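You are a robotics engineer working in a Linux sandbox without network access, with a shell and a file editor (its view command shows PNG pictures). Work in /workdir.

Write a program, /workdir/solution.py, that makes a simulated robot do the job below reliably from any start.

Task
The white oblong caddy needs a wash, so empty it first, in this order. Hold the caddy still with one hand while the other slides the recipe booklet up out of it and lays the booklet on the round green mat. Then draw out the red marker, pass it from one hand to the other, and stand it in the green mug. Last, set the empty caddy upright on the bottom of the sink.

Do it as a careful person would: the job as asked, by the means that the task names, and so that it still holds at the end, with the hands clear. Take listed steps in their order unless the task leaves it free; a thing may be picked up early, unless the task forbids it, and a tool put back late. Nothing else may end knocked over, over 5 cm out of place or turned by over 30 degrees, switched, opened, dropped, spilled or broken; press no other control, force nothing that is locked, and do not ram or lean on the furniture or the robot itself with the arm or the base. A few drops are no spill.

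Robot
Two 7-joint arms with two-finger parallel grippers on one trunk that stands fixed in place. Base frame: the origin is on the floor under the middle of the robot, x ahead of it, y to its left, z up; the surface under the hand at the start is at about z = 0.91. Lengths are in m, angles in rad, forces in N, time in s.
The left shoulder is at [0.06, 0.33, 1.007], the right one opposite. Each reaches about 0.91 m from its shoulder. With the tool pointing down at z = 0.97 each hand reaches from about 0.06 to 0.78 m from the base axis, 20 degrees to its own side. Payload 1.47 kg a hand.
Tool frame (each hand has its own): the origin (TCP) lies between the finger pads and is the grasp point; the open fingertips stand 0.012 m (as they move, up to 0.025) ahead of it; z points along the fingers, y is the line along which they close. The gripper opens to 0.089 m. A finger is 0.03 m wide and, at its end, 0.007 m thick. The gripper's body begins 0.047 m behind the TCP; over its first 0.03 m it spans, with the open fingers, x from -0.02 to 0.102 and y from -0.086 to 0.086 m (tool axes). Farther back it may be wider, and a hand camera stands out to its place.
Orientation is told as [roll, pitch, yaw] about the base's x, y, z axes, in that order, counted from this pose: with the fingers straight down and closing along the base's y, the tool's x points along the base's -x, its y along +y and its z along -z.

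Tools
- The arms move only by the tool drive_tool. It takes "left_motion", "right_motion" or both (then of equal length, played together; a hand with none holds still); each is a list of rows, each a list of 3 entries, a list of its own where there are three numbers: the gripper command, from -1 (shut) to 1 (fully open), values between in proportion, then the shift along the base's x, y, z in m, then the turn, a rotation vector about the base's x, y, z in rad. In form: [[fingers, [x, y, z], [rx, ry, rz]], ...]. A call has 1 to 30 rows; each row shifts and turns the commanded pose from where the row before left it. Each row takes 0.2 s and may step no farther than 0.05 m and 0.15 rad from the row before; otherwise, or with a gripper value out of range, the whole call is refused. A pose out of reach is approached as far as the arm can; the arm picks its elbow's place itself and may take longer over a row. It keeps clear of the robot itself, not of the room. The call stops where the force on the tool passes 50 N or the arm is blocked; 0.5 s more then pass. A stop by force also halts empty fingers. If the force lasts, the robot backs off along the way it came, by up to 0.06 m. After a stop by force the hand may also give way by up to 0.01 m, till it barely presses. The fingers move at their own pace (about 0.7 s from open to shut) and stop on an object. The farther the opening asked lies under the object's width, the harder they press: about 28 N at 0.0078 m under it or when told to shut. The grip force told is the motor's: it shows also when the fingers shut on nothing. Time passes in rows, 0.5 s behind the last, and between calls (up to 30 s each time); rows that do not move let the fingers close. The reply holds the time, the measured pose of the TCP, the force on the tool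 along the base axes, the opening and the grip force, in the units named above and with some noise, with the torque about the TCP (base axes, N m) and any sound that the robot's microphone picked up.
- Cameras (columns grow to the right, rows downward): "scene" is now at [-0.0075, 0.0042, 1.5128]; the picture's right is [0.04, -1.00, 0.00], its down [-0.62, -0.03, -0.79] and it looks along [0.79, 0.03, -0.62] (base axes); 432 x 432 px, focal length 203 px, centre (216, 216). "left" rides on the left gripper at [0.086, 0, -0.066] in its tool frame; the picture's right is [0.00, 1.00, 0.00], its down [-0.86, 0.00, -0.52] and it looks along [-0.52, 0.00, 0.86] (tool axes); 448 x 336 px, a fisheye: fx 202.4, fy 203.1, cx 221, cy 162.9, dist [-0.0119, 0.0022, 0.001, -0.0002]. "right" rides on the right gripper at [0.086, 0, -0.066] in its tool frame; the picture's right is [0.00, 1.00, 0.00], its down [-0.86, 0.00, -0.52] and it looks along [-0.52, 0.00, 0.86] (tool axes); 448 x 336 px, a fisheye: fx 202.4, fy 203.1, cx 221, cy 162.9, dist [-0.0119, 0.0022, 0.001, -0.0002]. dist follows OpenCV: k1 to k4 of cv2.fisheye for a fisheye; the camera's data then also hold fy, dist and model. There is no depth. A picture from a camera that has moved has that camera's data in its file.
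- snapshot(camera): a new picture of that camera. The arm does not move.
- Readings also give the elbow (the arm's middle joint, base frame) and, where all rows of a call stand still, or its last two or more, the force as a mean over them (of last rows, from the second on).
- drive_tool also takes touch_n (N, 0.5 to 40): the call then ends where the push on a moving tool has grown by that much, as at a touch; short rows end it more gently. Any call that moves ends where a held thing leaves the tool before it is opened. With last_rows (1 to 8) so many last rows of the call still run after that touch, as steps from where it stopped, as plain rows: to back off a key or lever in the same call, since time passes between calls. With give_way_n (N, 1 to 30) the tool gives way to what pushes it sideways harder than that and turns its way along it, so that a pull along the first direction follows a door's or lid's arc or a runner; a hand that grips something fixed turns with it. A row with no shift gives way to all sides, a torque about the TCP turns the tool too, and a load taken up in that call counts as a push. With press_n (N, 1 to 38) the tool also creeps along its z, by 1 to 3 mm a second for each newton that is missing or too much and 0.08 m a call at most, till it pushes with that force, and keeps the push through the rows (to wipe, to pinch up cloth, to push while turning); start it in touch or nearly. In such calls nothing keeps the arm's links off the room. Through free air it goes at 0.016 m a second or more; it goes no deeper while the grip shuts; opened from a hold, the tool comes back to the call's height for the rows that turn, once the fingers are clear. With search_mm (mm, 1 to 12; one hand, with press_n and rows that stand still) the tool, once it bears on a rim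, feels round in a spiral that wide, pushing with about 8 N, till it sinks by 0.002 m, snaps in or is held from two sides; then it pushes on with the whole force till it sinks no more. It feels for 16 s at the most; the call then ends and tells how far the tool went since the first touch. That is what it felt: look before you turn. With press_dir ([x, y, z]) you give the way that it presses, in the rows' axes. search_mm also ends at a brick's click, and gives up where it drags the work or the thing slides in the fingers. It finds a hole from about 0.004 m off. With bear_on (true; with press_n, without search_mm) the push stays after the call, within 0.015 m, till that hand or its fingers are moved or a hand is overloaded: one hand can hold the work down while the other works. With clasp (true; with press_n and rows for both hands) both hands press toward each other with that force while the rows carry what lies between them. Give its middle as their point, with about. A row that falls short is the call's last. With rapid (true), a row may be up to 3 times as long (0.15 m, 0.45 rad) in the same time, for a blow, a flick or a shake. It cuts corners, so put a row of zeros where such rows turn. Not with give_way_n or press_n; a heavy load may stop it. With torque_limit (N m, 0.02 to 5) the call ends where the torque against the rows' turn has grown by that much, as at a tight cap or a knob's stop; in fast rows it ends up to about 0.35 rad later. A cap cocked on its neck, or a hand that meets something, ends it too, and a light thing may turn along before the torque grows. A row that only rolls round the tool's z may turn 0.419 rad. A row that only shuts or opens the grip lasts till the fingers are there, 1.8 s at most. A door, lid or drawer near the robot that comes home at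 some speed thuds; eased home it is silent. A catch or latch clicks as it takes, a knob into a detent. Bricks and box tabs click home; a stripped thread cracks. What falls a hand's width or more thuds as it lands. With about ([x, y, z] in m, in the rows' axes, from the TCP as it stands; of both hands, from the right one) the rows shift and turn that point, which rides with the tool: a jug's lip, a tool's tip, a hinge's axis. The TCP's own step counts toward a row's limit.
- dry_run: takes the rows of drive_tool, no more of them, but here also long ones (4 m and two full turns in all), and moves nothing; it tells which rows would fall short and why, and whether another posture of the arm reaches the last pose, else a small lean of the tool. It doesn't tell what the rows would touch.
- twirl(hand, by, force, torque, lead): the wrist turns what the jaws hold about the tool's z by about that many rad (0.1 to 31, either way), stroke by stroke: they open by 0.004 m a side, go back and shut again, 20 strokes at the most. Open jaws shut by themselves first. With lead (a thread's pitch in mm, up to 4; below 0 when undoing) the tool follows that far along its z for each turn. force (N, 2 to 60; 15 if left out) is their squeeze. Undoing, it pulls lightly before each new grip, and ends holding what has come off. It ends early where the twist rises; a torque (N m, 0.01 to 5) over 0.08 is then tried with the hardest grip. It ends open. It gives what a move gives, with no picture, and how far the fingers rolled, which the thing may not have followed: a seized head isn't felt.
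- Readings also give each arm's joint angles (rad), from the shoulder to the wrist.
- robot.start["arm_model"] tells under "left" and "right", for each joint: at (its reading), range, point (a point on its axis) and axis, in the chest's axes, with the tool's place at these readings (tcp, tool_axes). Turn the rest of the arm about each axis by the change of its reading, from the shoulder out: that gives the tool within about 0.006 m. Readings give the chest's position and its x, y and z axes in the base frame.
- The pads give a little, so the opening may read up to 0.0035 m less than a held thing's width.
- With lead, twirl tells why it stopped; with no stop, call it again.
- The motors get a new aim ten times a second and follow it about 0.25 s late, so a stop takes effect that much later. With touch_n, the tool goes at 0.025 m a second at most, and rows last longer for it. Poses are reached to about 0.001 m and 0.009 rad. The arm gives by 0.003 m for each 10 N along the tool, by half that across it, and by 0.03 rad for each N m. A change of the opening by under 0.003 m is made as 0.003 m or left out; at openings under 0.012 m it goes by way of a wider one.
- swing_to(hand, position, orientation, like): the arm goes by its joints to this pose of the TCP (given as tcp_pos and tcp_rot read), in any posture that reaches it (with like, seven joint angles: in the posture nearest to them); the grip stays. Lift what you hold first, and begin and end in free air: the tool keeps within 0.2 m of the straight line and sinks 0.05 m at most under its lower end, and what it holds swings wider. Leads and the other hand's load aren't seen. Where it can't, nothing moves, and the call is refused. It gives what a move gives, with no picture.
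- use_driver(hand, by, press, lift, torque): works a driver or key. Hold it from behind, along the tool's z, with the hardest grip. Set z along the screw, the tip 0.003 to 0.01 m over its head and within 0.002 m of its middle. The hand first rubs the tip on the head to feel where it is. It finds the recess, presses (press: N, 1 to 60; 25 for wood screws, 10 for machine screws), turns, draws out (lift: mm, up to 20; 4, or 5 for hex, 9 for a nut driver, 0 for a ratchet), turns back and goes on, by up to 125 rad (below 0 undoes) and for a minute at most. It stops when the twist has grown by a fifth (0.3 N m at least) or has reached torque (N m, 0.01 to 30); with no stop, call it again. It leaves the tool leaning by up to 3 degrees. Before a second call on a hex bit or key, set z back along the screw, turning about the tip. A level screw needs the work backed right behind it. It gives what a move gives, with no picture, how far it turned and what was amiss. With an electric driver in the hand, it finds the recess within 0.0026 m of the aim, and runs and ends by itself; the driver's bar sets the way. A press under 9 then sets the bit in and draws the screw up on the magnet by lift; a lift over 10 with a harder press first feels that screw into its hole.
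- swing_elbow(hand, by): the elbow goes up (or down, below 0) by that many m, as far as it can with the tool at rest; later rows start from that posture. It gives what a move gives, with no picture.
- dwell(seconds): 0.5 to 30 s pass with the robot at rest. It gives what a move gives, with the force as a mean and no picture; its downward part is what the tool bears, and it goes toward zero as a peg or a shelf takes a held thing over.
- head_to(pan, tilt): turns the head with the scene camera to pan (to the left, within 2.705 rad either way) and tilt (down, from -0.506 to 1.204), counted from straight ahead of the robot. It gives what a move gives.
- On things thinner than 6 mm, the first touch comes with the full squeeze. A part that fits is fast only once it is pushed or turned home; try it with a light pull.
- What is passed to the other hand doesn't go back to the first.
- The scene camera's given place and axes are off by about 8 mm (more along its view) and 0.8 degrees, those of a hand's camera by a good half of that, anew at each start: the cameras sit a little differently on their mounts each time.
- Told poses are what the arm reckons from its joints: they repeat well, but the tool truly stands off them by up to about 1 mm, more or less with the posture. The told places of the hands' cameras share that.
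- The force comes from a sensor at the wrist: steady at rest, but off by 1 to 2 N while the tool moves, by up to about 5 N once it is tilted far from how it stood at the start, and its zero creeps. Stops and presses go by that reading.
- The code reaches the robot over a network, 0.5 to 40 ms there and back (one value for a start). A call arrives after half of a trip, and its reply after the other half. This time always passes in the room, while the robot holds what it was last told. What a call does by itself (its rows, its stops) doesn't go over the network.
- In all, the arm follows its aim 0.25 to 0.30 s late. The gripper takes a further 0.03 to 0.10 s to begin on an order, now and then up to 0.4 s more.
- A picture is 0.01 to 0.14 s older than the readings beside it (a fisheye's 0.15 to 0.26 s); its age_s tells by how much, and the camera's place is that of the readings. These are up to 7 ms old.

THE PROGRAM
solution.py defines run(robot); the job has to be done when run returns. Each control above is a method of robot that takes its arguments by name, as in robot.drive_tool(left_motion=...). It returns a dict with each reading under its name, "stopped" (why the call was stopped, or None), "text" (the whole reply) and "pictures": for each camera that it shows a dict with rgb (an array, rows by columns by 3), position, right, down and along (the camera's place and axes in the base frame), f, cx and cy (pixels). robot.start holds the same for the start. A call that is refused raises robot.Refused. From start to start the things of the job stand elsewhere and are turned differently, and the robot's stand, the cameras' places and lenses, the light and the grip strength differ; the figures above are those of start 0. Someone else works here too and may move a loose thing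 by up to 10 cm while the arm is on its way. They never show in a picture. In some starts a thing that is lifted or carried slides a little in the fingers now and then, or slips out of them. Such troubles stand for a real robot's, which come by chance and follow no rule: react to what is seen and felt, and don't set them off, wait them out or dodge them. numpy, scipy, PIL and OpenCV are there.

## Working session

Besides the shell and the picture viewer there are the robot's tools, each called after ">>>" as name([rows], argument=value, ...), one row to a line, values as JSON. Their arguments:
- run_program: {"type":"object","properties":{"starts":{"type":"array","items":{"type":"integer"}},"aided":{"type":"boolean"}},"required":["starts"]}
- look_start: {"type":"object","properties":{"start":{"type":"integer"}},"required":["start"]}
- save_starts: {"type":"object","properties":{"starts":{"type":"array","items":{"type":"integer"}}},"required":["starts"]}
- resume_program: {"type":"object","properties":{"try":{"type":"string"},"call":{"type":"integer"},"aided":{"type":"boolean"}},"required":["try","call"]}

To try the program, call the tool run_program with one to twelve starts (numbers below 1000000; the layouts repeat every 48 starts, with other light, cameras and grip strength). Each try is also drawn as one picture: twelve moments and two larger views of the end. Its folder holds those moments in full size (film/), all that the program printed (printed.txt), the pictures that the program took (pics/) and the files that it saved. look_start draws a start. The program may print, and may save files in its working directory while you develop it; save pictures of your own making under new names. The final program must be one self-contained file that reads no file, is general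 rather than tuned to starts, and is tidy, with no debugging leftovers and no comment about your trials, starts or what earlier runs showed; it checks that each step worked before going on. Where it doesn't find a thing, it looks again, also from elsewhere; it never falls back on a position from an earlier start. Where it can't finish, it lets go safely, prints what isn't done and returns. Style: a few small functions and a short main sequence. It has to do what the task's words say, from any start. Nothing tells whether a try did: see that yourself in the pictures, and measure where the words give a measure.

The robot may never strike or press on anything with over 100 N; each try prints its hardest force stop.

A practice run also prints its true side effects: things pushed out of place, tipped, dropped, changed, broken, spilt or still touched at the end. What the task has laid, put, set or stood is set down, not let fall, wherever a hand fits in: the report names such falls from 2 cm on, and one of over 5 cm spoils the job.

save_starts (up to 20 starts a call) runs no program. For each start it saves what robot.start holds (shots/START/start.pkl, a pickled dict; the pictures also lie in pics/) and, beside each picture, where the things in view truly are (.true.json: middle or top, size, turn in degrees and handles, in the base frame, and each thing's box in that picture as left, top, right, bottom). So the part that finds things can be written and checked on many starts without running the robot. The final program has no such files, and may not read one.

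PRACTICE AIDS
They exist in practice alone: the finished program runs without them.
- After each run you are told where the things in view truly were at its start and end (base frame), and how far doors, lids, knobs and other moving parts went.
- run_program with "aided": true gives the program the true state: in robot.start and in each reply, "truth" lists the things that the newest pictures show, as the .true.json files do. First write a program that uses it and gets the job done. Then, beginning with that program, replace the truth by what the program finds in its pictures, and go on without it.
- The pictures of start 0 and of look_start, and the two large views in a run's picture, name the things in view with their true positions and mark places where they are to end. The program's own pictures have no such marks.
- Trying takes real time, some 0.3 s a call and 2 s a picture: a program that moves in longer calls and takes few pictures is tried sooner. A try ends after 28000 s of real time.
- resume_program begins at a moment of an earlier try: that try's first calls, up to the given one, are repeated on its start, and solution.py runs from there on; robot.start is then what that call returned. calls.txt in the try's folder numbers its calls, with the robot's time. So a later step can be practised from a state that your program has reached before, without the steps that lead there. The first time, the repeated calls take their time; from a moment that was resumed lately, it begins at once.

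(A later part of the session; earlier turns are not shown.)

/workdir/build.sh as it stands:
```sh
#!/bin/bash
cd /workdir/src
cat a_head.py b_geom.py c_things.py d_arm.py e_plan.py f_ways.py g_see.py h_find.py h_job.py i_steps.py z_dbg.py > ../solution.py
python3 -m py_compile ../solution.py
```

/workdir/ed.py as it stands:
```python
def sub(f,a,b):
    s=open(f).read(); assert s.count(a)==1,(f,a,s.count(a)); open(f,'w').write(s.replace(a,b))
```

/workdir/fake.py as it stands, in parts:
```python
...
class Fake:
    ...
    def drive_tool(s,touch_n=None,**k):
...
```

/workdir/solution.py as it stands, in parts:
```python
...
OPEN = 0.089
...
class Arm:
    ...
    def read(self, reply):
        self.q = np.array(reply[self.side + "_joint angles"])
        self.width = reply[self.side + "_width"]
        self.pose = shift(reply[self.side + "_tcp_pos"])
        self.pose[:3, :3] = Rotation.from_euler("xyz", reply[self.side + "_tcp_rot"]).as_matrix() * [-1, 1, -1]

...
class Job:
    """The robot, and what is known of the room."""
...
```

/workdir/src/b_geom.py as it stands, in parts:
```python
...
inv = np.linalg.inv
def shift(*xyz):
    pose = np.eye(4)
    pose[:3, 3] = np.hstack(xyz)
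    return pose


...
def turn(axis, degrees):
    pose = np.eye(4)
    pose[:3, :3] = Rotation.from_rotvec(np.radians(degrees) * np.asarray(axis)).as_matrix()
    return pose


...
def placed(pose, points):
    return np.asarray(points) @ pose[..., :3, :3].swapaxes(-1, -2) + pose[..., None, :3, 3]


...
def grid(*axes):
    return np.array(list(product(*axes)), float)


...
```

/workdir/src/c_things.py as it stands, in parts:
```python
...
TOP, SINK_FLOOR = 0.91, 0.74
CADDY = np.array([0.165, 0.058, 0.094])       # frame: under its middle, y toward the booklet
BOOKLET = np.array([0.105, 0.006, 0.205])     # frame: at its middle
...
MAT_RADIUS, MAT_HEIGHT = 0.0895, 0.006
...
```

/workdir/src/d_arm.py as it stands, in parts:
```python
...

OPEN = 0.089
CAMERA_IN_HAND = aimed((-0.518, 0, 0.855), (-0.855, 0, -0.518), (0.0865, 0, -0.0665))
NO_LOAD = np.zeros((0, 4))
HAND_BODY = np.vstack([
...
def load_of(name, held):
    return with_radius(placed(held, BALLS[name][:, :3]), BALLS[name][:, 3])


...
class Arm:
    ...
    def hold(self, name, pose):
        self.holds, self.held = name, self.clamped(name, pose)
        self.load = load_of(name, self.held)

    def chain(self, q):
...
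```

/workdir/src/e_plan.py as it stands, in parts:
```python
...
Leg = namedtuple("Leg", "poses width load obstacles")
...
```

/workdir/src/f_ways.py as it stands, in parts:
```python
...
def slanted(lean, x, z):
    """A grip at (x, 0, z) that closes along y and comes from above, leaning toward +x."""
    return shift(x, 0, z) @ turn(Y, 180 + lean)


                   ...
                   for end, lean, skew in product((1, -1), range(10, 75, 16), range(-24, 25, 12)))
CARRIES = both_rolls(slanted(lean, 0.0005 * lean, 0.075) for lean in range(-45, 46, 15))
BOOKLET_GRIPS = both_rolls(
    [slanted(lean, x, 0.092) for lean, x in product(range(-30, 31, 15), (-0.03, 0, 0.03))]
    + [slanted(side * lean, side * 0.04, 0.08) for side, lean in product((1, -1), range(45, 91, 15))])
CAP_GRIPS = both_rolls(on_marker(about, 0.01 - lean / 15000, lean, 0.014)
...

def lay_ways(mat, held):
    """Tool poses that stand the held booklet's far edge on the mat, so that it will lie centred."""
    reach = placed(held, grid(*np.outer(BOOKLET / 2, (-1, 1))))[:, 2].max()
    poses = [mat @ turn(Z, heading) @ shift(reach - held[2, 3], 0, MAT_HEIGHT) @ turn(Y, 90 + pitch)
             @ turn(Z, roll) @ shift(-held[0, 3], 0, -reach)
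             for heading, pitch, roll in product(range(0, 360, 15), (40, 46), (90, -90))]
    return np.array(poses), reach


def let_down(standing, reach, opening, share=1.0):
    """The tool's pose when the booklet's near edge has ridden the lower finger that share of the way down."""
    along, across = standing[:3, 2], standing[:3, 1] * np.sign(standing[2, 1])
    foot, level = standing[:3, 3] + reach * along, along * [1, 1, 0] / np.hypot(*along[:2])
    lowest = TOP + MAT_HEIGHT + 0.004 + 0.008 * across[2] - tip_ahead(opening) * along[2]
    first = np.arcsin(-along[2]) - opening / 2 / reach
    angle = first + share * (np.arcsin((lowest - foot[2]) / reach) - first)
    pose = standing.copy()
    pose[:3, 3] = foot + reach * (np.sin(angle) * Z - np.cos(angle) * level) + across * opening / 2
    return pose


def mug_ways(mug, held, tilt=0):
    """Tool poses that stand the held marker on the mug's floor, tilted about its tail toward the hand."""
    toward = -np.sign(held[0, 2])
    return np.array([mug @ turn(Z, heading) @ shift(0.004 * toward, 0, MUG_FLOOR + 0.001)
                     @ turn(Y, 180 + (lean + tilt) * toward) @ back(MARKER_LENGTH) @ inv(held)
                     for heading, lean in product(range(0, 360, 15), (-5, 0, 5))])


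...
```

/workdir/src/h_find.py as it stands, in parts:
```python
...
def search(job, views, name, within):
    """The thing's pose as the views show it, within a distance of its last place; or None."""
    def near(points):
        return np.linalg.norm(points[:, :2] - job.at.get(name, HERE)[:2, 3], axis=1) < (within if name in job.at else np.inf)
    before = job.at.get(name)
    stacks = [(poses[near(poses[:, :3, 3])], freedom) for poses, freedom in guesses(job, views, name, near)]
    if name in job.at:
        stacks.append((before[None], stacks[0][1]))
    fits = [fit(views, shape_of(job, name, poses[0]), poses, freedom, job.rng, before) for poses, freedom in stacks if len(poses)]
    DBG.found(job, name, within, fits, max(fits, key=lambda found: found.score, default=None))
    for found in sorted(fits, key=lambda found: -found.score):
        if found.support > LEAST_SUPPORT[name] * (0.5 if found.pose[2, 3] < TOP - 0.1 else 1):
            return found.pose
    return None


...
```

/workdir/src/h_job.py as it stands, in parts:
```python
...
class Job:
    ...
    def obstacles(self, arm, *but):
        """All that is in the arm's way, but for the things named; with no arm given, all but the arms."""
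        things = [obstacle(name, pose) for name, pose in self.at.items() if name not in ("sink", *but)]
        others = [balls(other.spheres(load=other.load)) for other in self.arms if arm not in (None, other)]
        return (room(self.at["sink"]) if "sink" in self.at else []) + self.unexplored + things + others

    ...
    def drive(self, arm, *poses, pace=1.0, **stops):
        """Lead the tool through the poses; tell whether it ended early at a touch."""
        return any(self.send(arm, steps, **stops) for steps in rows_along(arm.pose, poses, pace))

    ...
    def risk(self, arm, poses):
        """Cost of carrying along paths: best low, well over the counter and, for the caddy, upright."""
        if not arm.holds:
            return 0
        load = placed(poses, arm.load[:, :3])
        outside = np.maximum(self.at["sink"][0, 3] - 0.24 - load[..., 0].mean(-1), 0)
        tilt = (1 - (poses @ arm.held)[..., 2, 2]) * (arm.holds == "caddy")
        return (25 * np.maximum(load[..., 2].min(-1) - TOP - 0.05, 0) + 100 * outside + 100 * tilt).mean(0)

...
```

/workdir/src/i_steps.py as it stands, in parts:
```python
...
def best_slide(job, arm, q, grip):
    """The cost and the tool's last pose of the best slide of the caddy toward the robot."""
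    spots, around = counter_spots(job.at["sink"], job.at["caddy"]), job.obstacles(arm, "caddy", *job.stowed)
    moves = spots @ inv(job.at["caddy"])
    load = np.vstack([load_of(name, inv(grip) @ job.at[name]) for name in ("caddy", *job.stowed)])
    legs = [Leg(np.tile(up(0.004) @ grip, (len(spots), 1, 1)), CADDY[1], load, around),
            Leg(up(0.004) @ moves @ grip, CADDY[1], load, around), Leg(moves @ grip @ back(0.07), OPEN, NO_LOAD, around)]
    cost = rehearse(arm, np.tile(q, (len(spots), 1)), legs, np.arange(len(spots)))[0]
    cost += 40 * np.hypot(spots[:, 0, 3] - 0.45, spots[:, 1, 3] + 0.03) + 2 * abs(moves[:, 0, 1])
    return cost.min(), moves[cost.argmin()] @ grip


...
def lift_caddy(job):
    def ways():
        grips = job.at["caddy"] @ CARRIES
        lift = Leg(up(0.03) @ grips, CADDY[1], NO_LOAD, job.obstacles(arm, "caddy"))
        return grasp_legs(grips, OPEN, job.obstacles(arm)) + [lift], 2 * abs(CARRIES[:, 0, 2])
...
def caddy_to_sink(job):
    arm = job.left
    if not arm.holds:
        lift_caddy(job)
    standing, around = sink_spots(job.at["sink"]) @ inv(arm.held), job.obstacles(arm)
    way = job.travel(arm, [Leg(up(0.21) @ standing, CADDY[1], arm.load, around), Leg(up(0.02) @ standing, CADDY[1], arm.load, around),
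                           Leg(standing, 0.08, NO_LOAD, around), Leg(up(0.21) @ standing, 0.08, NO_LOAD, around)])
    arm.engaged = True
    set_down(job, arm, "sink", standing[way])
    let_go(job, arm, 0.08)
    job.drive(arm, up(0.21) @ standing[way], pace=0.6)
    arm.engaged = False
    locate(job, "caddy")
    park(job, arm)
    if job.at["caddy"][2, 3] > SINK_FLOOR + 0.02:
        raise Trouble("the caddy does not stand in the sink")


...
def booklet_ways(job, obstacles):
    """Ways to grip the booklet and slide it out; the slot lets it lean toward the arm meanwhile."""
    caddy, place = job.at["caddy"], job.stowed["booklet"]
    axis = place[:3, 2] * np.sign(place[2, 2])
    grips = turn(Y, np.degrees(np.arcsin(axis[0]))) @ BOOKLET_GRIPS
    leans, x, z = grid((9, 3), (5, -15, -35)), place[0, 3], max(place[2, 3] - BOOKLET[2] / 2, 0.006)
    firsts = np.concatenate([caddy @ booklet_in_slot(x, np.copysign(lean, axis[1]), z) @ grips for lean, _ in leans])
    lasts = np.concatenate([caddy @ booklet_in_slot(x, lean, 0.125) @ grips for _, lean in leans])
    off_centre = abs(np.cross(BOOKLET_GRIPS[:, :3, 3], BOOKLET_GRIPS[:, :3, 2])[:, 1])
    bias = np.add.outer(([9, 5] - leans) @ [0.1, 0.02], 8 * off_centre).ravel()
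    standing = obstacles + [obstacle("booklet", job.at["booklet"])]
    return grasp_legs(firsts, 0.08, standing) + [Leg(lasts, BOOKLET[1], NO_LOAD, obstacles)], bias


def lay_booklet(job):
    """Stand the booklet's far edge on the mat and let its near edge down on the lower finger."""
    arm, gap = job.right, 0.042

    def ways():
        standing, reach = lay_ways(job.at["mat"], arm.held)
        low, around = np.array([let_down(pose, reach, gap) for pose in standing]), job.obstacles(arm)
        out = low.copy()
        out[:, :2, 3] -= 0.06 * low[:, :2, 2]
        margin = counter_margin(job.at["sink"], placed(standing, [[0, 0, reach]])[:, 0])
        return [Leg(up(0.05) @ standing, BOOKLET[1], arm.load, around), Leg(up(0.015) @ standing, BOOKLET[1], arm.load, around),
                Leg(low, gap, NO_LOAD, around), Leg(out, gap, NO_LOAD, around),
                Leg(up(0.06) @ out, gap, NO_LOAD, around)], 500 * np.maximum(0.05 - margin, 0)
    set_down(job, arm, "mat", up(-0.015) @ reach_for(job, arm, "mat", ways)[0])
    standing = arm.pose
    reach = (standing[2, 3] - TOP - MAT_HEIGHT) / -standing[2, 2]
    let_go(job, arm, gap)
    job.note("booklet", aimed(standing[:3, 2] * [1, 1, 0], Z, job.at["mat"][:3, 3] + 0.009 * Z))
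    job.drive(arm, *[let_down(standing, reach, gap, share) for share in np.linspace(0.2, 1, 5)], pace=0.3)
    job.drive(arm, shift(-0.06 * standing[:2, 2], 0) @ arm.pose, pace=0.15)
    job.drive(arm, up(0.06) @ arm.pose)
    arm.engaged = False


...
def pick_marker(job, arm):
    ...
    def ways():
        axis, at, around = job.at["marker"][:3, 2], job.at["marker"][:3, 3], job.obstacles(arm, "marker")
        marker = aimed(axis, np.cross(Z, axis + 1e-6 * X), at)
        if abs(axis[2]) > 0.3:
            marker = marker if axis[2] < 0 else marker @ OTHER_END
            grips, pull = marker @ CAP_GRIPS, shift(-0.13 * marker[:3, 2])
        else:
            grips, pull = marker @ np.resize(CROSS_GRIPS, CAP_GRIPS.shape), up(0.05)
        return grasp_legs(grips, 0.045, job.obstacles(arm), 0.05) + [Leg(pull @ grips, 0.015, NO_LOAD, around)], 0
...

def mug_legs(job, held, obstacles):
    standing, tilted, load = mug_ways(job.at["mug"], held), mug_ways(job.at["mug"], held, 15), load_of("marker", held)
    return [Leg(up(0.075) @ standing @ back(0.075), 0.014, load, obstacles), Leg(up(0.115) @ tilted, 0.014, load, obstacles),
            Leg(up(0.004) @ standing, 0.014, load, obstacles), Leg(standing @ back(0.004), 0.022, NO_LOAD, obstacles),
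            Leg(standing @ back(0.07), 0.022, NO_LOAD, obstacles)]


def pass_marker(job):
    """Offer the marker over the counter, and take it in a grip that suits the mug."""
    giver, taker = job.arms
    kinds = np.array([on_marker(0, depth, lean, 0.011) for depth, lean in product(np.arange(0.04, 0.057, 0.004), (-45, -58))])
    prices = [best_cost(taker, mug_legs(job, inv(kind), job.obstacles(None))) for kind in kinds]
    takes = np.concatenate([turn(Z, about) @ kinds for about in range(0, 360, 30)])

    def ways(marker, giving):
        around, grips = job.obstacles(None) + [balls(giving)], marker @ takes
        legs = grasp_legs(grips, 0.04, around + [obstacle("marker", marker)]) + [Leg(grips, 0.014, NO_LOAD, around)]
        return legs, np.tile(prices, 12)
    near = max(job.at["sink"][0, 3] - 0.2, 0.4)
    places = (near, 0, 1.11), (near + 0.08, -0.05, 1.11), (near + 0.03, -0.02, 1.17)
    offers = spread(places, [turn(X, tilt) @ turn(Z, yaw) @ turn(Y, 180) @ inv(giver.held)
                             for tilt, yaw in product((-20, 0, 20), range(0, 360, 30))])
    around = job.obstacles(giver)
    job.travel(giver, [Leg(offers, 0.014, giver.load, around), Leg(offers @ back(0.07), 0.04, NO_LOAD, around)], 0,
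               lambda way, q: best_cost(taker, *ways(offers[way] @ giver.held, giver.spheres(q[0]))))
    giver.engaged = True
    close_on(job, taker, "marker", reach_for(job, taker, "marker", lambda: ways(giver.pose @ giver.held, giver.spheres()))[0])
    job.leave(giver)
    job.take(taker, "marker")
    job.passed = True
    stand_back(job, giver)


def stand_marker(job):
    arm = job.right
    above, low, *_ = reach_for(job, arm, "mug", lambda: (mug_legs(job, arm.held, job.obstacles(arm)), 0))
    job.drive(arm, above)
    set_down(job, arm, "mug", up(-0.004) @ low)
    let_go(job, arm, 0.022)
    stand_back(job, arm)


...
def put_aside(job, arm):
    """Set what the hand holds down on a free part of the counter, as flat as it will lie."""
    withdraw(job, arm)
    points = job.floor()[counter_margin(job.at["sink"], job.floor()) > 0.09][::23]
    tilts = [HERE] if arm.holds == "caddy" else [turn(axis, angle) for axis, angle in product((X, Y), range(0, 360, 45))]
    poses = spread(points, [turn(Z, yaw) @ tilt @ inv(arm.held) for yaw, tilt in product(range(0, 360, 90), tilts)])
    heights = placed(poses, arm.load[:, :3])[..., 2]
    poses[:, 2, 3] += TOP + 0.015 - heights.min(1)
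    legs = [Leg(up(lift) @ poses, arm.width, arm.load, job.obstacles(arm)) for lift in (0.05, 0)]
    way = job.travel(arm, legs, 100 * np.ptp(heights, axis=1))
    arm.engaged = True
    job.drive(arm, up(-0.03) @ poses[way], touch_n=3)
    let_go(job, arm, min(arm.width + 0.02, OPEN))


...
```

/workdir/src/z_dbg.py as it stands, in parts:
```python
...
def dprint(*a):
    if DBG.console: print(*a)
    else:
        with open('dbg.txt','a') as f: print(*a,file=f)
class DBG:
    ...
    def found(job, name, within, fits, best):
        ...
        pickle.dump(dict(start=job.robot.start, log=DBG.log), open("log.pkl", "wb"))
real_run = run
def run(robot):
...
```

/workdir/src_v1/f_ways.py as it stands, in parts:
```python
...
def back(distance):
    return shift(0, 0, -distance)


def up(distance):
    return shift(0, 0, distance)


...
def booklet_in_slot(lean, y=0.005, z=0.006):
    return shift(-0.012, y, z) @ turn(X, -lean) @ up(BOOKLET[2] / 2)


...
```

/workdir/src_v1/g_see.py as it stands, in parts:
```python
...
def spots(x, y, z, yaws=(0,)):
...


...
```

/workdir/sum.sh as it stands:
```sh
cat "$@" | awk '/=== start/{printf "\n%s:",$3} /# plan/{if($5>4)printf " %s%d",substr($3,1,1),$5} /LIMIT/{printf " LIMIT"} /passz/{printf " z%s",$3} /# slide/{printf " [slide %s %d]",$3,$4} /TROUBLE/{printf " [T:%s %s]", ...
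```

```bash
cd /workdir && cat > e1.py <<'E'
from ed import sub
sub('src/f_ways.py','slanted(lean, 0.0005 * lean, 0.075) for lean','slanted(lean, lean / 2000, 0.064 + abs(lean) / 4000) for lean')
sub('src/f_ways.py','''    [slanted(lean, x, 0.092) for lean, x in product(range(-30, 31, 15), (-0.03, 0, 0.03))]
    + [slanted(side * lean, side * 0.04, 0.08) for side, lean in product((1, -1), range(45, 91, 15))])''',
'''    [slanted(lean, x, 0.074 + abs(lean) / 3000) for lean, x in product(range(-30, 31, 15), (-0.03, 0, 0.03))]
    + [slanted(side * lean, side * (0.036 - lean / 9000), 0.072) for side, lean in product((1, -1), range(45, 91, 15))])''')
sub('src/f_ways.py','''def let_down(standing, reach, opening, share=1.0):
    """The tool's pose when the booklet's near edge has ridden the lower finger that share of the way down."""
''','''def let_down(standing, reach, radius, opening, share=1.0):
    """The tool's pose when the booklet's near edge has ridden the lower finger that share of the way down.

    The far edge stands at reach ahead of the standing tool, which swings round it at the radius.
    """
''')
sub('src/f_ways.py','''opening / 2 / reach
    angle = first + share * (np.arcsin((lowest - foot[2]) / reach) - first)''','''opening / 2 / radius
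    angle = first + share * (np.arcsin((lowest - foot[2]) / radius) - first)''')
sub('src/f_ways.py','foot + reach * (np.sin(angle)','foot + radius * (np.sin(angle)')
sub('src/d_arm.py','''        self.load = load_of(name, self.held)
''','''        slid = shift(-SLIDE * self.pose[2, :3] * [1, 0, 1]) @ self.held
        self.load = np.vstack([load_of(name, self.held), load_of(name, slid)])
''')
sub('src/d_arm.py','OPEN = 0.089\n','OPEN = 0.089\nSLIDE = 0.03                                  # room left for a thing to slide in the fingers\n')
sub('src/h_job.py','TOP - 0.05, 0) + 100 * outside','TOP - 0.025, 0) + 100 * outside')
f='src/i_steps.py'
sub(f,'lift = Leg(up(0.03) @ grips','lift = Leg(up(0.045) @ grips')
sub(f,'Leg(up(0.02) @ standing, CADDY[1], arm.load, around)','Leg(up(0.04) @ standing, CADDY[1], arm.load, around)')
sub(f,'Leg(up(0.21) @ standing, CADDY[1], arm.load, around)','Leg(up(0.22) @ standing, CADDY[1], arm.load, around)')
sub(f,'booklet_in_slot(x, lean, 0.125)','booklet_in_slot(x, lean, 0.148)')
sub(f,'''    arm, gap = job.right, 0.042

    def ways():
        standing, reach = lay_ways(job.at["mat"], arm.held)
        low, around = np.array([let_down(pose, reach, gap) for pose in standing]), job.obstacles(arm)''','''    arm, gap = job.right, 0.042
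    reach = placed(arm.held, grid(*np.outer(BOOKLET / 2, (-1, 1))))[:, 2].max()

    def ways():
        standing = lay_ways(job.at["mat"], arm.held, reach)
        low, around = np.array([let_down(pose, reach, reach + 0.016, gap) for pose in standing]), job.obstacles(arm)''')
sub(f,'''        return [Leg(up(0.05) @ standing, BOOKLET[1], arm.load, around), Leg(up(0.015) @ standing, BOOKLET[1], arm.load, around),
''','''        return [Leg(up(0.06) @ standing, BOOKLET[1], arm.load, around),
                Leg(up(0.015) @ standing, BOOKLET[1], load_of("booklet", arm.held), around),
''')
sub(f,'''    reach = (standing[2, 3] - TOP - MAT_HEIGHT) / -standing[2, 2]
''','''    felt = (standing[2, 3] - TOP - MAT_HEIGHT / 2) / -standing[2, 2]
    swing = [let_down(standing, felt, max(felt, reach + 0.016), gap, share) for share in np.linspace(0, 1, 6)]
''')
sub(f,'job.drive(arm, *[let_down(standing, reach, gap, share) for share in np.linspace(0.2, 1, 5)], pace=0.3)','job.drive(arm, *swing, pace=0.3)')
sub('src/f_ways.py','''def lay_ways(mat, held):
    """Tool poses that stand the held booklet's far edge on the mat, so that it will lie centred."""
    reach = placed(held, grid(*np.outer(BOOKLET / 2, (-1, 1))))[:, 2].max()
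    poses = [mat @ turn(Z, heading) @ shift(reach - held[2, 3], 0, MAT_HEIGHT) @ turn(Y, 90 + pitch)
             @ turn(Z, roll) @ shift(-held[0, 3], 0, -reach)
             for heading, pitch, roll in product(range(0, 360, 15), (40, 46), (90, -90))]
    return np.array(poses), reach
''','''def lay_ways(mat, held, reach):
    """Tool poses that stand the held booklet on its far edge, at reach, so that it will lie centred on the mat."""
    return np.array([mat @ turn(Z, heading) @ shift(reach - held[2, 3], 0, MAT_HEIGHT) @ turn(Y, 90 + pitch)
                     @ turn(Z, roll) @ shift(-held[0, 3], 0, -reach)
                     for heading, pitch, roll in product(range(0, 360, 15), (40, 46), (90, -90))])
''')
sub(f,'''def mug_legs(job, held, obstacles):
    standing, tilted, load = mug_ways(job.at["mug"], held), mug_ways(job.at["mug"], held, 15), load_of("marker", held)
    return [Leg(up(0.075) @ standing @ back(0.075), 0.014, load, obstacles), Leg(up(0.115) @ tilted, 0.014, load, obstacles),
            Leg(up(0.004) @ standing, 0.014, load, obstacles), Leg(''','''def mug_legs(job, held, load, obstacles):
    standing, tilted = mug_ways(job.at["mug"], held), mug_ways(job.at["mug"], held, 15)
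    return [Leg(up(0.1) @ standing @ back(0.075), 0.014, load, obstacles), Leg(up(0.13) @ tilted, 0.014, load, obstacles),
            Leg(up(0.004) @ standing, 0.014, NO_LOAD, obstacles), Leg(''')
sub(f,'mug_legs(job, inv(kind), job.obstacles(None))','mug_legs(job, inv(kind), NO_LOAD, job.obstacles(None))')
sub(f,'mug_legs(job, arm.held, job.obstacles(arm))','mug_legs(job, arm.held, arm.load, job.obstacles(arm))')
sub(f,'shift(-0.13 * marker[:3, 2])','shift(-0.13 * marker[:3, 2] + 0.025 * Z)')
sub(f,'''    heights = placed(poses, arm.load[:, :3])[..., 2]
''','''    load = load_of(arm.holds, arm.held)
    heights = placed(poses, load[:, :3])[..., 2]
''')
sub(f,'arm.width, arm.load, job.obstacles(arm)) for lift in (0.05, 0)]','arm.width, load, job.obstacles(arm)) for lift in (0.05, 0)]')
sub('src/h_find.py','''(0.5 if found.pose[2, 3] < TOP - 0.1 else 1)''','''(0.5 if name == "caddy" and found.pose[2, 3] < TOP - 0.1 else 1)''')
E
python3 e1.py && ./build.sh && export OMP_NUM_THREADS=1 && (python3 fake.py $(seq 0 2 47) > f0.txt 2>&1 & python3 fake.py $(seq 1 2 47) > f1.txt 2>&1 & sleep 570; ./sum.sh f0.txt f1.txt)
```

```text
bash: ./sum.sh: Permission denied
```

```bash
cd /workdir && sleep 560; bash sum.sh f0.txt f1.txt
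```

```text
0: [T:left finds] r15 [slide right 11] l4 r11 l15 r13 z1.17 r10 (51,139)
1: l4 r10 l14 r13 z1.11 r7 (34,130)
2: r12 l6 l22 r17 z1.11 r12 l4 (52,133)
3: l6 r10 l17 r13 z1.17 r8 (46,130)
4: l5 r12 l15 r13 z1.17 r9 l4 (54,120)
5: l5 r19 l15 r14 z1.11 r9 (41,122)
6: l4 r10 l15 r14 z1.11 r9 (39,116)
7: [T:left finds] l13 [slide left 11] l4 r9 l17 r16 z1.11 r11 (56,150)
8: l6 r4 r12 [T:left finds] l12 [slide left 10] l16 r14 z1.17 r10 (68,146)
9: [T:left finds] l12 [slide left 9] l5 r12 l16 r15 z1.11 r9 (59,146)
10: r11 l14 r13 z1.11 r9 (63,145)
11: l4 r9 l15 r15 z1.11 r11 (51,119)
12: l5 [T:right finds] r4 r8 [T:left finds] l12 [slide left 10] l16 r14 z1.17 r10 (66,164)
13: l4 r10 l16 r13 z1.11 r7 (49,124)
14: l4 r9 l15 r13 z1.11 r7 LIMIT (42,127)
15: l4 r10 l14 r15 z1.17 r13 (42,128)
16: [T:left finds] [T:left finds] [T:left finds] [T:left finds] [T:left finds] [Not done, since the left arm finds no free way: lay the booklet on the mat, stand the marker in the mug, set the caddy in the sink] (19,16)
17: [T:left finds] l12 [slide left 9] r10 l16 r15 z1.11 r9 (64,150)
18: l4 r9 l14 r12 z1.11 r8 (50,118)
19: l4 r9 l15 r13 z1.11 r8 (58,121)
20: r10 l19 r17 z1.11 r15 (48,120)
21: l5 r13 l8 l18 r14 z1.17 r9 l4 (48,131)
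22: l6 r9 l14 r14 z1.11 r9 l5 (72,126)
23: l4 r12 [T:left finds] l11 [slide left 10] l15 r14 z1.17 r10 (93,141)
24: l5 r11 l14 r14 z1.11 r8 (37,116)
25: l4 r9 l4 l17 r14 z1.11 r10 (43,124)
26: l4 r9 l14 r15 z1.11 r8 (46,127)
27: l4 r9 l8 l14 r14 z1.11 r8 (39,121)
28: l5 r10 l15 r14 z1.11 r9 (36,121)
29: l4 r8 l14 r13 z1.11 r9 (33,125)
30: l6 r4 r10 l9 l17 r14 z1.11 r10 (37,125)
31: l8 r8 r12 [T:left finds] l10 [slide left 9] l17 r16 z1.11 r11 (53,142)
32: r10 l16 r14 z1.17 r10 (48,127)
33: r8 l15 r13 z1.11 r7 (42,111)
34: l6 r4 r10 l15 r14 z1.11 r9 l4 (39,128)
35: l4 r8 l16 r14 z1.11 r10 (40,133)
36: l5 r11 l15 r14 z1.11 r9 (42,122)
37: l4 r8 l13 r12 z1.11 r7 (46,120)
38: l6 r9 l15 r13 z1.17 r9 (49,120)
39: l5 r13 [T:left finds] l14 [slide left 12] l15 r14 z1.17 r11 (66,148)
40: l7 r12 [T:left finds] l11 [slide left 9] [T:left finds] l5 [T:left finds] l8 [T:left finds] l7 [T:left finds] l7 l14 [Not done, since the left arm finds no free way: stand the marker in the mug, set the caddy in the sink] (140,113)
41: l5 r10 l8 l15 r14 z1.11 r10 (43,129)
42: r9 l14 r13 z1.11 r7 (44,119)
43: r9 l16 r15 z1.11 r9 (46,123)
44: l4 r11 l14 r13 z1.11 r10 (38,108)
45: l4 r10 l15 r14 z1.11 r10 (42,126)
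47: r9 l15 r13 z1.11 r9 l5 (49,123)
```

```bash
cd /workdir && awk '/=== start 40/{f=1} /=== start 42/{f=0} f' f0.txt | grep -v 'n=1 \|n=2 ' | cut -c1-130 | sed -n '30,85p'
```

```text
  49.6 r n=28  p=[0.3404, -0.3153, 1.2693] w=0.089 F=[0.0, 0.0, 0.0] q=[0.3, -0.9, -0.5, 2.1, 0.5, 1.5, -1.9]  
  52.2 l n=7  p=[0.6712, 0.1058, 1.042] w=0.083 F=[0.0, 0.0, 0.0] q=[0.5, 0.5, -0.5, 1.3, 1.0, 1.4, 1.4]  
   # ways 82 82 0.8
   # plan left 12 1.4
  57.9 l n=26  p=[0.2691, 0.2344, 1.2986] w=0.089 F=[0.0, 0.0, 0.0] q=[0.7, -0.9, 0.1, 2.0, -0.5, 1.7, 2.3]  
   # booklet off [0.    0.    0.009]
   # ways 0 0 inf
Trying again: the left arm finds no free way
   # TROUBLE the left arm finds no free way
   # ways 84 84 0.2
   # plan left 12 0.3
   # ways 82 82 0.1
   # plan right 28 0.2
   # ways 42 42 11.0
   # plan left 64 11.4
  64.2 l n=20  p=[0.6714, 0.0985, 1.0435] w=0.089 F=[0.0, 0.0, 0.0] q=[0.4, 0.5, -0.2, 1.2, 0.6, 1.4, 1.7]  
   # reach caddy 0.0001 [0.98853963]
  66.4 l n=4 {'touch_n': 6} p=[0.6724, 0.0699, 0.985] w=0.089 F=[0.0, 0.0, 0.0] q=[0.4, 0.6, -0.2, 1.3, 0.6, 1.2, 1.7]  
   # slide left 9.354782324034375
  72.0 l n=22  p=[0.4375, 0.0229, 0.985] w=0.058 F=[0.0, 0.0, 0.0] q=[0.7, -0.1, -0.1, 2.2, 0.5, 0.8, 1.9]  
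  74.6 l n=7  p=[0.4364, 0.0536, 1.0479] w=0.089 F=[0.0, 0.0, 0.0] q=[0.6, -0.2, -0.2, 2.1, 0.4, 1.0, 1.9]  
   # ways 81 81 0.5
   # plan left 28 0.7
  77.9 l n=14  p=[0.3227, 0.2326, 1.296] w=0.089 F=[0.0, 0.0, 0.0] q=[0.5, -0.8, 0.1, 1.9, -0.3, 1.6, 2.1]  
   # ways 82 82 0.1
   # plan right 28 0.2
   # ways 3 3 2.5
   # plan left 5 2.7
  82.3 l n=15  p=[0.4268, -0.0929, 1.0863] w=0.045 F=[0.0, 0.0, 0.0] q=[0.6, 0.0, 0.1, 1.8, 0.3, 1.1, 2.3]  
   # reach marker 0.0001 [2.10438177]
  84.3 l n=3 {'touch_n': 6} p=[0.4275, -0.1125, 1.0403] w=0.045 F=[0.0, 0.0, 0.0] q=[0.6, 0.1, 0.2, 1.8, 0.3, 0.9, 2.3]  
  88.3 l n=14  p=[0.4299, -0.1813, 1.1756] w=0.014 F=[0.0, 0.0, 0.0] q=[0.7, 0.4, 0.2, 1.1, 0.2, 1.4, 2.5]  
   # ways 87 0 inf
Trying again: the left arm finds no free way
   # TROUBLE the left arm finds no free way
   # ways 83 83 0.1
   # plan right 28 0.3
   # ways 80 80 0.6
   # plan left 28 5.9
  93.5 l n=19  p=[0.3227, 0.2327, 1.296] w=0.014 F=[0.0, 0.0, 0.0] q=[0.7, -0.8, 0.0, 1.9, -0.5, 1.6, 2.2]  
   # ways 91 0 inf
Trying again: the left arm finds no free way
   # TROUBLE the left arm finds no free way
   # ways 82 82 0.1
   # plan right 28 0.2
   # ways 81 81 0.1
   # plan left 20 8.0
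  95.7 l n=4  p=[0.3272, 0.1718, 1.2891] w=0.014 F=[0.0, 0.0, 0.0] q=[0.7, -0.6, 0.2, 1.8, -0.5, 1.7, 2.4]  
   # ways 91 0 inf
Trying again: the left arm finds no free way
   # TROUBLE the left arm finds no free way
   # ways 83 83 0.1
   # plan right 28 0.2
   # ways 82 82 0.2
   # plan left 20 7.7
  98.1 l n=5  p=[0.3272, 0.1718, 1.2891] w=0.014 F=[0.0, 0.0, 0.0] q=[0.7, -0.6, 0.2, 1.8, -0.5, 1.7, 2.4]  
```

```bash
cd /workdir && cat > e1.py <<'E'
from ed import sub
sub('src/i_steps.py','+ 2 * abs(moves[:, 0, 1])','- spots[:, :2, 0] @ [-1.2, 1.6]')
s=open('src/z_dbg.py').read()
s=s.replace('real_run = run','''DROPS = []
plain_send = Job.send
def dropping_send(job, arm, steps, **stops):
    if not hasattr(job, "drops"):
        rng = np.random.default_rng(int(job.robot.start["pictures"]["scene"]["rgb"].sum()))
        job.drops = {(n, s): int(rng.integers(a, b)) for n, s, a, b in DROPS}; dprint("   # drops", job.drops)
    key = arm.holds, arm.side
    if key in job.drops and not stops and len(steps) > 1 and "bring_closer" not in [f.name for f in traceback.extract_stack()]:
        k = job.drops[key]; job.drops[key] -= len(steps)
        if k < len(steps):
            del job.drops[key]; dprint("   # DROP", key)
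            rows = [[-1 if i < k else 2 * min(arm.width + 0.008, OPEN) / OPEN - 1, s[:3].tolist(), s[3:].tolist()] for i, s in enumerate(steps[:k + 2])]
            job.robot.drive_tool(**{arm.side + "_motion": rows})
            if key[0] == "caddy": job.robot.drive_tool(**{arm.side + "_motion": [[rows[-1][0], [0, 0, 0], [0, 0, 0]]]})
            return plain_send(job, arm, np.zeros((1, 6)))
    return plain_send(job, arm, steps, **stops)
Job.send = dropping_send
real_run = run''')
open('src/z_dbg.py','w').write(s)
E
python3 e1.py && cat > drops.sh <<'E'
#!/bin/bash
cd /workdir; sed -i "s/^DROPS = .*/DROPS = [$1]/" src/z_dbg.py; ./build.sh
E
chmod +x drops.sh sum.sh; ./drops.sh '("marker", "left", 10, 34), ("caddy", "left", 3, 40)'; grep ^DROPS solution.py
```

```text
DROPS = [("marker", "left", 10, 34), ("caddy", "left", 3, 40)]
```

>>> run_program(starts=[49,51,54,72,74,75,76,77], aided=true)

```text
start 49: the program ran to its end; ended at 385 s after 160 calls; force stops 0; side effects: caddy tipped; marker/cap was dropped, not set down; picture: runs/013_start49/film.png
truly, at the start (base frame, m): white recipe caddy middle [0.457, 0.006, 0.957], turned 119.0 degrees; recipe booklet middle [0.442, -0.016, 1.017], turned 119.0 degrees; green trivet top [0.488, -0.25, 0.916], turned 90.0 degrees; mug top [0.725, -0.074, 0.917], turned -54.0 degrees; sink bowl inside top [0.702, 0.425, 0.74], turned -90.0 degrees; marker cap middle [0.442, 0.064, 1.012], turned 119.0 degrees
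truly, at the end (base frame, m): white recipe caddy middle [0.452, 0.011, 0.939], turned 130.0 degrees; recipe booklet middle [0.488, -0.245, 0.919], turned 45.0 degrees; green trivet top [0.488, -0.25, 0.916], turned 90.0 degrees; red marker middle [0.708, -0.095, 0.999], turned 91.0 degrees; sink bowl inside top [0.702, 0.425, 0.74], turned -90.0 degrees; silicone trivet middle [0.488, -0.25, 0.913], turned 90.0 degrees
truly, parts that move: tap spout turns from 0 (shut) to 60 (open) degrees: 0 at the start, 0 to 0 on the way, 0 at the end
Trying again: the marker slipped out of the left hand
Trying again: the caddy slipped out of the left hand
Trying again: the left arm finds no free way
Trying again: the left arm finds no free way
Trying again: the left arm finds no free way
Trying again: the left arm finds no free way
Not done, since the left arm finds no free way: set the caddy in the sink

start 51: the program ran to its end; ended at 813 s after 311 calls; force stops 0; side effects: marker on the floor; marker/cap on the floor; marker was dropped, not set down; picture: runs/013_start51/film.png
truly, at the start (base frame, m): white recipe caddy middle [0.351, 0.011, 0.957], turned 174.0 degrees; recipe booklet middle [0.361, -0.014, 1.017], turned 174.0 degrees; green trivet top [0.391, -0.3, 0.916], turned 90.0 degrees; mug top [0.532, -0.149, 0.917], turned 87.0 degrees; sink bowl inside top [0.602, 0.375, 0.74], turned -90.0 degrees; marker cap middle [0.295, 0.031, 1.012], turned 175.0 degrees; mug middle [0.533, -0.131, 0.957], turned 87.0 degrees; silicone trivet middle [0.391, -0.3, 0.913], turned 90.0 degrees
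truly, at the end (base frame, m): white recipe caddy middle [0.351, 0.011, 0.957], turned 174.0 degrees; recipe booklet middle [0.392, -0.294, 0.919], turned 15.0 degrees; green trivet top [0.391, -0.3, 0.916], turned 90.0 degrees; mug top [0.532, -0.149, 0.917], turned 87.0 degrees; sink bowl inside top [0.602, 0.375, 0.74], turned -90.0 degrees; silicone trivet middle [0.391, -0.3, 0.913], turned 90.0 degrees; mug middle [0.533, -0.131, 0.957], turned 87.0 degrees; tap spout middle [0.759, 0.375, 1.182], turned to 0.0 degrees (shut 0.0, open 60.0)
truly, parts that move: tap spout turns from 0 (shut) to 60 (open) degrees: 0 at the start, 0 to 0 on the way, 0 at the end; tap lever turns from 0 (shut) to 40 (open) degrees: -0 at the start, -0 to -0 on the way, -0 at the end
Trying again: the marker slipped out of the left hand
Trying again: the marker is not to be seen
Trying again: the marker is not to be seen
Trying again: the marker is not to be seen
Trying again: the marker is not to be seen
Not done, since the marker is not to be seen: stand the marker in the mug, set the caddy in the sink

start 54: the program ran to its end; ended at 347 s after 145 calls; force stops 0; side effects: marker/cap was dropped, not set down; picture: runs/013_start54/film.png
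truly, at the start (base frame, m): white recipe caddy middle [0.58, -0.086, 0.957], turned 126.0 degrees; recipe booklet middle [0.568, -0.11, 1.017], turned 126.0 degrees; green trivet top [0.606, -0.3, 0.916], turned 90.0 degrees; mug top [0.791, -0.008, 0.917], turned 158.0 degrees; sink bowl inside top [0.652, 0.375, 0.74], turned -90.0 degrees; marker cap middle [0.558, -0.031, 1.012], turned 126.0 degrees; silicone trivet middle [0.606, -0.3, 0.913], turned 90.0 degrees
truly, at the end (base frame, m): white recipe caddy middle [0.439, -0.049, 0.957], turned 129.0 degrees; recipe booklet middle [0.617, -0.29, 0.919], turned -41.0 degrees; green trivet top [0.606, -0.3, 0.916], turned 90.0 degrees; red marker middle [0.433, 0.082, 0.917], turned -154.0 degrees; mug top [0.791, -0.008, 0.917], turned 158.0 degrees; sink bowl inside top [0.652, 0.375, 0.74], turned -90.0 degrees; marker cap middle [0.406, 0.134, 0.918], turned -154.0 degrees; silicone trivet middle [0.606, -0.3, 0.913], turned 90.0 degrees
truly, parts that move: tap spout turns from 0 (shut) to 60 (open) degrees: 0 at the start, 0 to 0 on the way, 0 at the end
Trying again: the marker slipped out of the left hand
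Trying again: the left arm finds no free way
Trying again: the left arm finds no free way
Trying again: the left arm finds no free way
Trying again: the left arm finds no free way
Not done, since the left arm finds no free way: stand the marker in the mug, set the caddy in the sink

start 72: the program ran to its end; ended at 478 s after 214 calls; force stops 0; side effects: marker/cap was dropped, not set down; picture: runs/013_start72/film.png
truly, at the start (base frame, m): white recipe caddy middle [0.379, 0.006, 0.957], turned -9.0 degrees; recipe booklet middle [0.371, 0.031, 1.017], turned -9.0 degrees; green trivet top [0.405, -0.35, 0.916], turned 90.0 degrees; red marker middle [0.403, -0.013, 0.962], turned -9.0 degrees; mug top [0.613, -0.032, 0.917], turned 98.0 degrees; sink bowl inside top [0.602, 0.325, 0.74], turned -90.0 degrees; marker cap middle [0.434, -0.018, 1.012], turned -9.0 degrees; silicone trivet middle [0.405, -0.35, 0.913], turned 90.0 degrees; mug middle [0.611, -0.014, 0.957], turned 98.0 degrees; tap spout middle [0.759, 0.325, 1.182], turned to 0.0 degrees (shut 0.0, open 60.0)
truly, at the end (base frame, m): white recipe caddy middle [0.399, -0.049, 0.957], turned 138.0 degrees; recipe booklet middle [0.399, -0.357, 0.919], turned -30.0 degrees; green trivet top [0.405, -0.35, 0.916], turned 90.0 degrees; red marker middle [0.521, -0.097, 0.917], turned -154.0 degrees; mug top [0.613, -0.032, 0.917], turned 98.0 degrees; sink bowl inside top [0.602, 0.325, 0.74], turned -90.0 degrees; silicone trivet middle [0.405, -0.35, 0.913], turned 90.0 degrees; marker cap middle [0.544, -0.152, 0.918], turned -154.0 degrees
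truly, parts that move: tap spout turns from 0 (shut) to 60 (open) degrees: 0 at the start, 0 to 0 on the way, 0 at the end
Trying again: the booklet is not to be seen
Trying again: the booklet is not to be seen
Trying again: the marker slipped out of the left hand
Trying again: the left arm finds no free way
Trying again: the left arm finds no free way
Trying again: the left arm finds no free way
Trying again: the left arm finds no free way
Not done, since the left arm finds no free way: stand the marker in the mug, set the caddy in the sink

start 74: the program ran to its end; ended at 311 s after 127 calls; force stops 0; side effects: none; picture: runs/013_start74/film.png
truly, at the start (base frame, m): white recipe caddy middle [0.59, 0.026, 0.959], turned -179.0 degrees; recipe booklet middle [0.603, 0.0, 1.017], turned -179.0 degrees; green trivet top [0.415, -0.35, 0.916], turned 90.0 degrees; mug top [0.511, -0.166, 0.917], turned 49.0 degrees; sink bowl inside top [0.652, 0.325, 0.74], turned -90.0 degrees; marker cap middle [0.532, 0.035, 1.013], turned 180.0 degrees; mug middle [0.523, -0.152, 0.957], turned 49.0 degrees; silicone trivet middle [0.415, -0.35, 0.913], turned 90.0 degrees
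truly, at the end (base frame, m): white recipe caddy middle [0.607, 0.247, 0.787], turned 165.0 degrees; recipe booklet middle [0.413, -0.339, 0.919], turned -150.0 degrees; green trivet top [0.415, -0.35, 0.916], turned 90.0 degrees; red marker middle [0.509, -0.156, 0.966], turned -3.0 degrees; sink bowl inside top [0.652, 0.325, 0.74], turned -90.0 degrees; marker cap middle [0.502, -0.133, 1.02], turned -3.0 degrees; mug middle [0.523, -0.152, 0.957], turned 49.0 degrees; silicone trivet middle [0.415, -0.35, 0.913], turned 90.0 degrees
truly, parts that move: tap lever turns from 0 (shut) to 40 (open) degrees: -0 at the start, -0 to -0 on the way, -0 at the end; tap spout turns from 0 (shut) to 60 (open) degrees: 0 at the start, 0 to 0 on the way, 0 at the end; right sink counter sink cupboard door turns from 0 (shut) to 94 (open) degrees: 0 at the start, 0 to 0 on the way, 0 at the end
Trying again: the marker slipped out of the left hand

start 75: the program ran to its end; ended at 242 s after 104 calls; force stops 0; side effects: none; picture: runs/013_start75/film.png
truly, at the start (base frame, m): white recipe caddy middle [0.534, 0.02, 0.957], turned -1.0 degrees; recipe booklet middle [0.522, 0.044, 1.017], turned -1.0 degrees; green trivet top [0.437, -0.3, 0.916], turned 90.0 degrees; mug top [0.741, -0.209, 0.917], turned -114.0 degrees; sink bowl inside top [0.652, 0.375, 0.74], turned -90.0 degrees; marker cap middle [0.592, 0.005, 1.012], turned 0.0 degrees; silicone trivet middle [0.437, -0.3, 0.913], turned 90.0 degrees; mug middle [0.734, -0.225, 0.957], turned -114.0 degrees
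truly, at the end (base frame, m): white recipe caddy middle [0.611, 0.29, 0.787], turned -15.0 degrees; recipe booklet middle [0.432, -0.292, 0.919], turned 27.0 degrees; green trivet top [0.437, -0.3, 0.916], turned 90.0 degrees; mug top [0.741, -0.209, 0.917], turned -114.0 degrees; sink bowl inside top [0.652, 0.375, 0.74], turned -90.0 degrees; silicone trivet middle [0.437, -0.3, 0.913], turned 90.0 degrees
truly, parts that move: tap spout turns from 0 (shut) to 60 (open) degrees: 0 at the start, 0 to 0 on the way, 0 at the end; tap lever turns from 0 (shut) to 40 (open) degrees: -0 at the start, -0 to -0 on the way, -0 at the end; right sink counter sink cupboard door turns from 0 (shut) to 94 (open) degrees: 0 at the start, 0 to 0 on the way, 0 at the end

start 76: the program ran to its end; ended at 357 s after 146 calls; force stops 0; side effects: marker/cap was dropped, not set down; picture: runs/013_start76/film.png
truly, at the start (base frame, m): white recipe caddy middle [0.434, -0.005, 0.957], turned 30.0 degrees; recipe booklet middle [0.412, 0.009, 1.017], turned 30.0 degrees; green trivet top [0.597, -0.3, 0.916], turned 90.0 degrees; red marker middle [0.464, -0.005, 0.962], turned 30.0 degrees; mug top [0.725, -0.079, 0.917], turned -3.0 degrees; sink bowl inside top [0.602, 0.375, 0.74], turned -90.0 degrees; marker cap middle [0.491, 0.011, 1.012], turned 30.0 degrees
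truly, at the end (base frame, m): white recipe caddy middle [0.438, -0.046, 0.957], turned 118.0 degrees; recipe booklet middle [0.593, -0.29, 0.919], turned 10.0 degrees; green trivet top [0.597, -0.3, 0.916], turned 90.0 degrees; red marker middle [0.603, 0.058, 0.917], turned 113.0 degrees; sink bowl inside top [0.602, 0.375, 0.74], turned -90.0 degrees; tap spout middle [0.759, 0.375, 1.182], turned to 0.0 degrees (shut 0.0, open 60.0); silicone trivet middle [0.597, -0.3, 0.913], turned 90.0 degrees
truly, parts that move: tap spout turns from 0 (shut) to 60 (open) degrees: 0 at the start, 0 to 0 on the way, 0 at the end; tap lever turns from 0 (shut) to 40 (open) degrees: -0 at the start, -0 to -0 on the way, -0 at the end
Trying again: the marker slipped out of the left hand
Trying again: the left arm finds no free way
Trying again: the left arm finds no free way
Trying again: the left arm finds no free way
Trying again: the left arm finds no free way
Not done, since the left arm finds no free way: stand the marker in the mug, set the caddy in the sink

start 77: the program ran to its end; ended at 375 s after 156 calls; force stops 0; side effects: caddy tipped; caddy was dropped, not set down; picture: runs/013_start77/film.png
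truly, at the start (base frame, m): white recipe caddy middle [0.619, -0.068, 0.957], turned -170.0 degrees; recipe booklet middle [0.635, -0.089, 1.017], turned -170.0 degrees; green trivet top [0.613, -0.35, 0.916], turned 90.0 degrees; mug top [0.819, -0.052, 0.917], turned -175.0 degrees; sink bowl inside top [0.602, 0.325, 0.74], turned -90.0 degrees; marker cap middle [0.56, -0.064, 1.012], turned -170.0 degrees; silicone trivet middle [0.613, -0.35, 0.913], turned 90.0 degrees; tap spout middle [0.759, 0.325, 1.182], turned to 0.0 degrees (shut 0.0, open 60.0)
truly, at the end (base frame, m): white recipe caddy middle [0.667, 0.228, 0.769], turned -70.0 degrees; recipe booklet middle [0.611, -0.342, 0.919], turned -174.0 degrees; green trivet top [0.613, -0.35, 0.916], turned 90.0 degrees; mug top [0.819, -0.052, 0.917], turned -175.0 degrees; sink bowl inside top [0.602, 0.325, 0.74], turned -90.0 degrees; tap spout middle [0.759, 0.325, 1.182], turned to 0.0 degrees (shut 0.0, open 60.0)
truly, parts that move: tap spout turns from 0 (shut) to 60 (open) degrees: 0 at the start, 0 to 0 on the way, 0 at the end; tap lever turns from 0 (shut) to 40 (open) degrees: -0 at the start, -0 to -0 on the way, -0 at the end; right sink counter sink cupboard door turns from 0 (shut) to 94 (open) degrees: 0 at the start, 0 to 0 on the way, 0 at the end
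Trying again: the marker slipped out of the left hand
Trying again: the caddy slipped out of the left hand
Trying again: the left arm finds no free way
Trying again: the left arm finds no free way
Trying again: the left arm finds no free way
Trying again: the left arm finds no free way
Not done, since the left arm finds no free way: set the caddy in the sink
```

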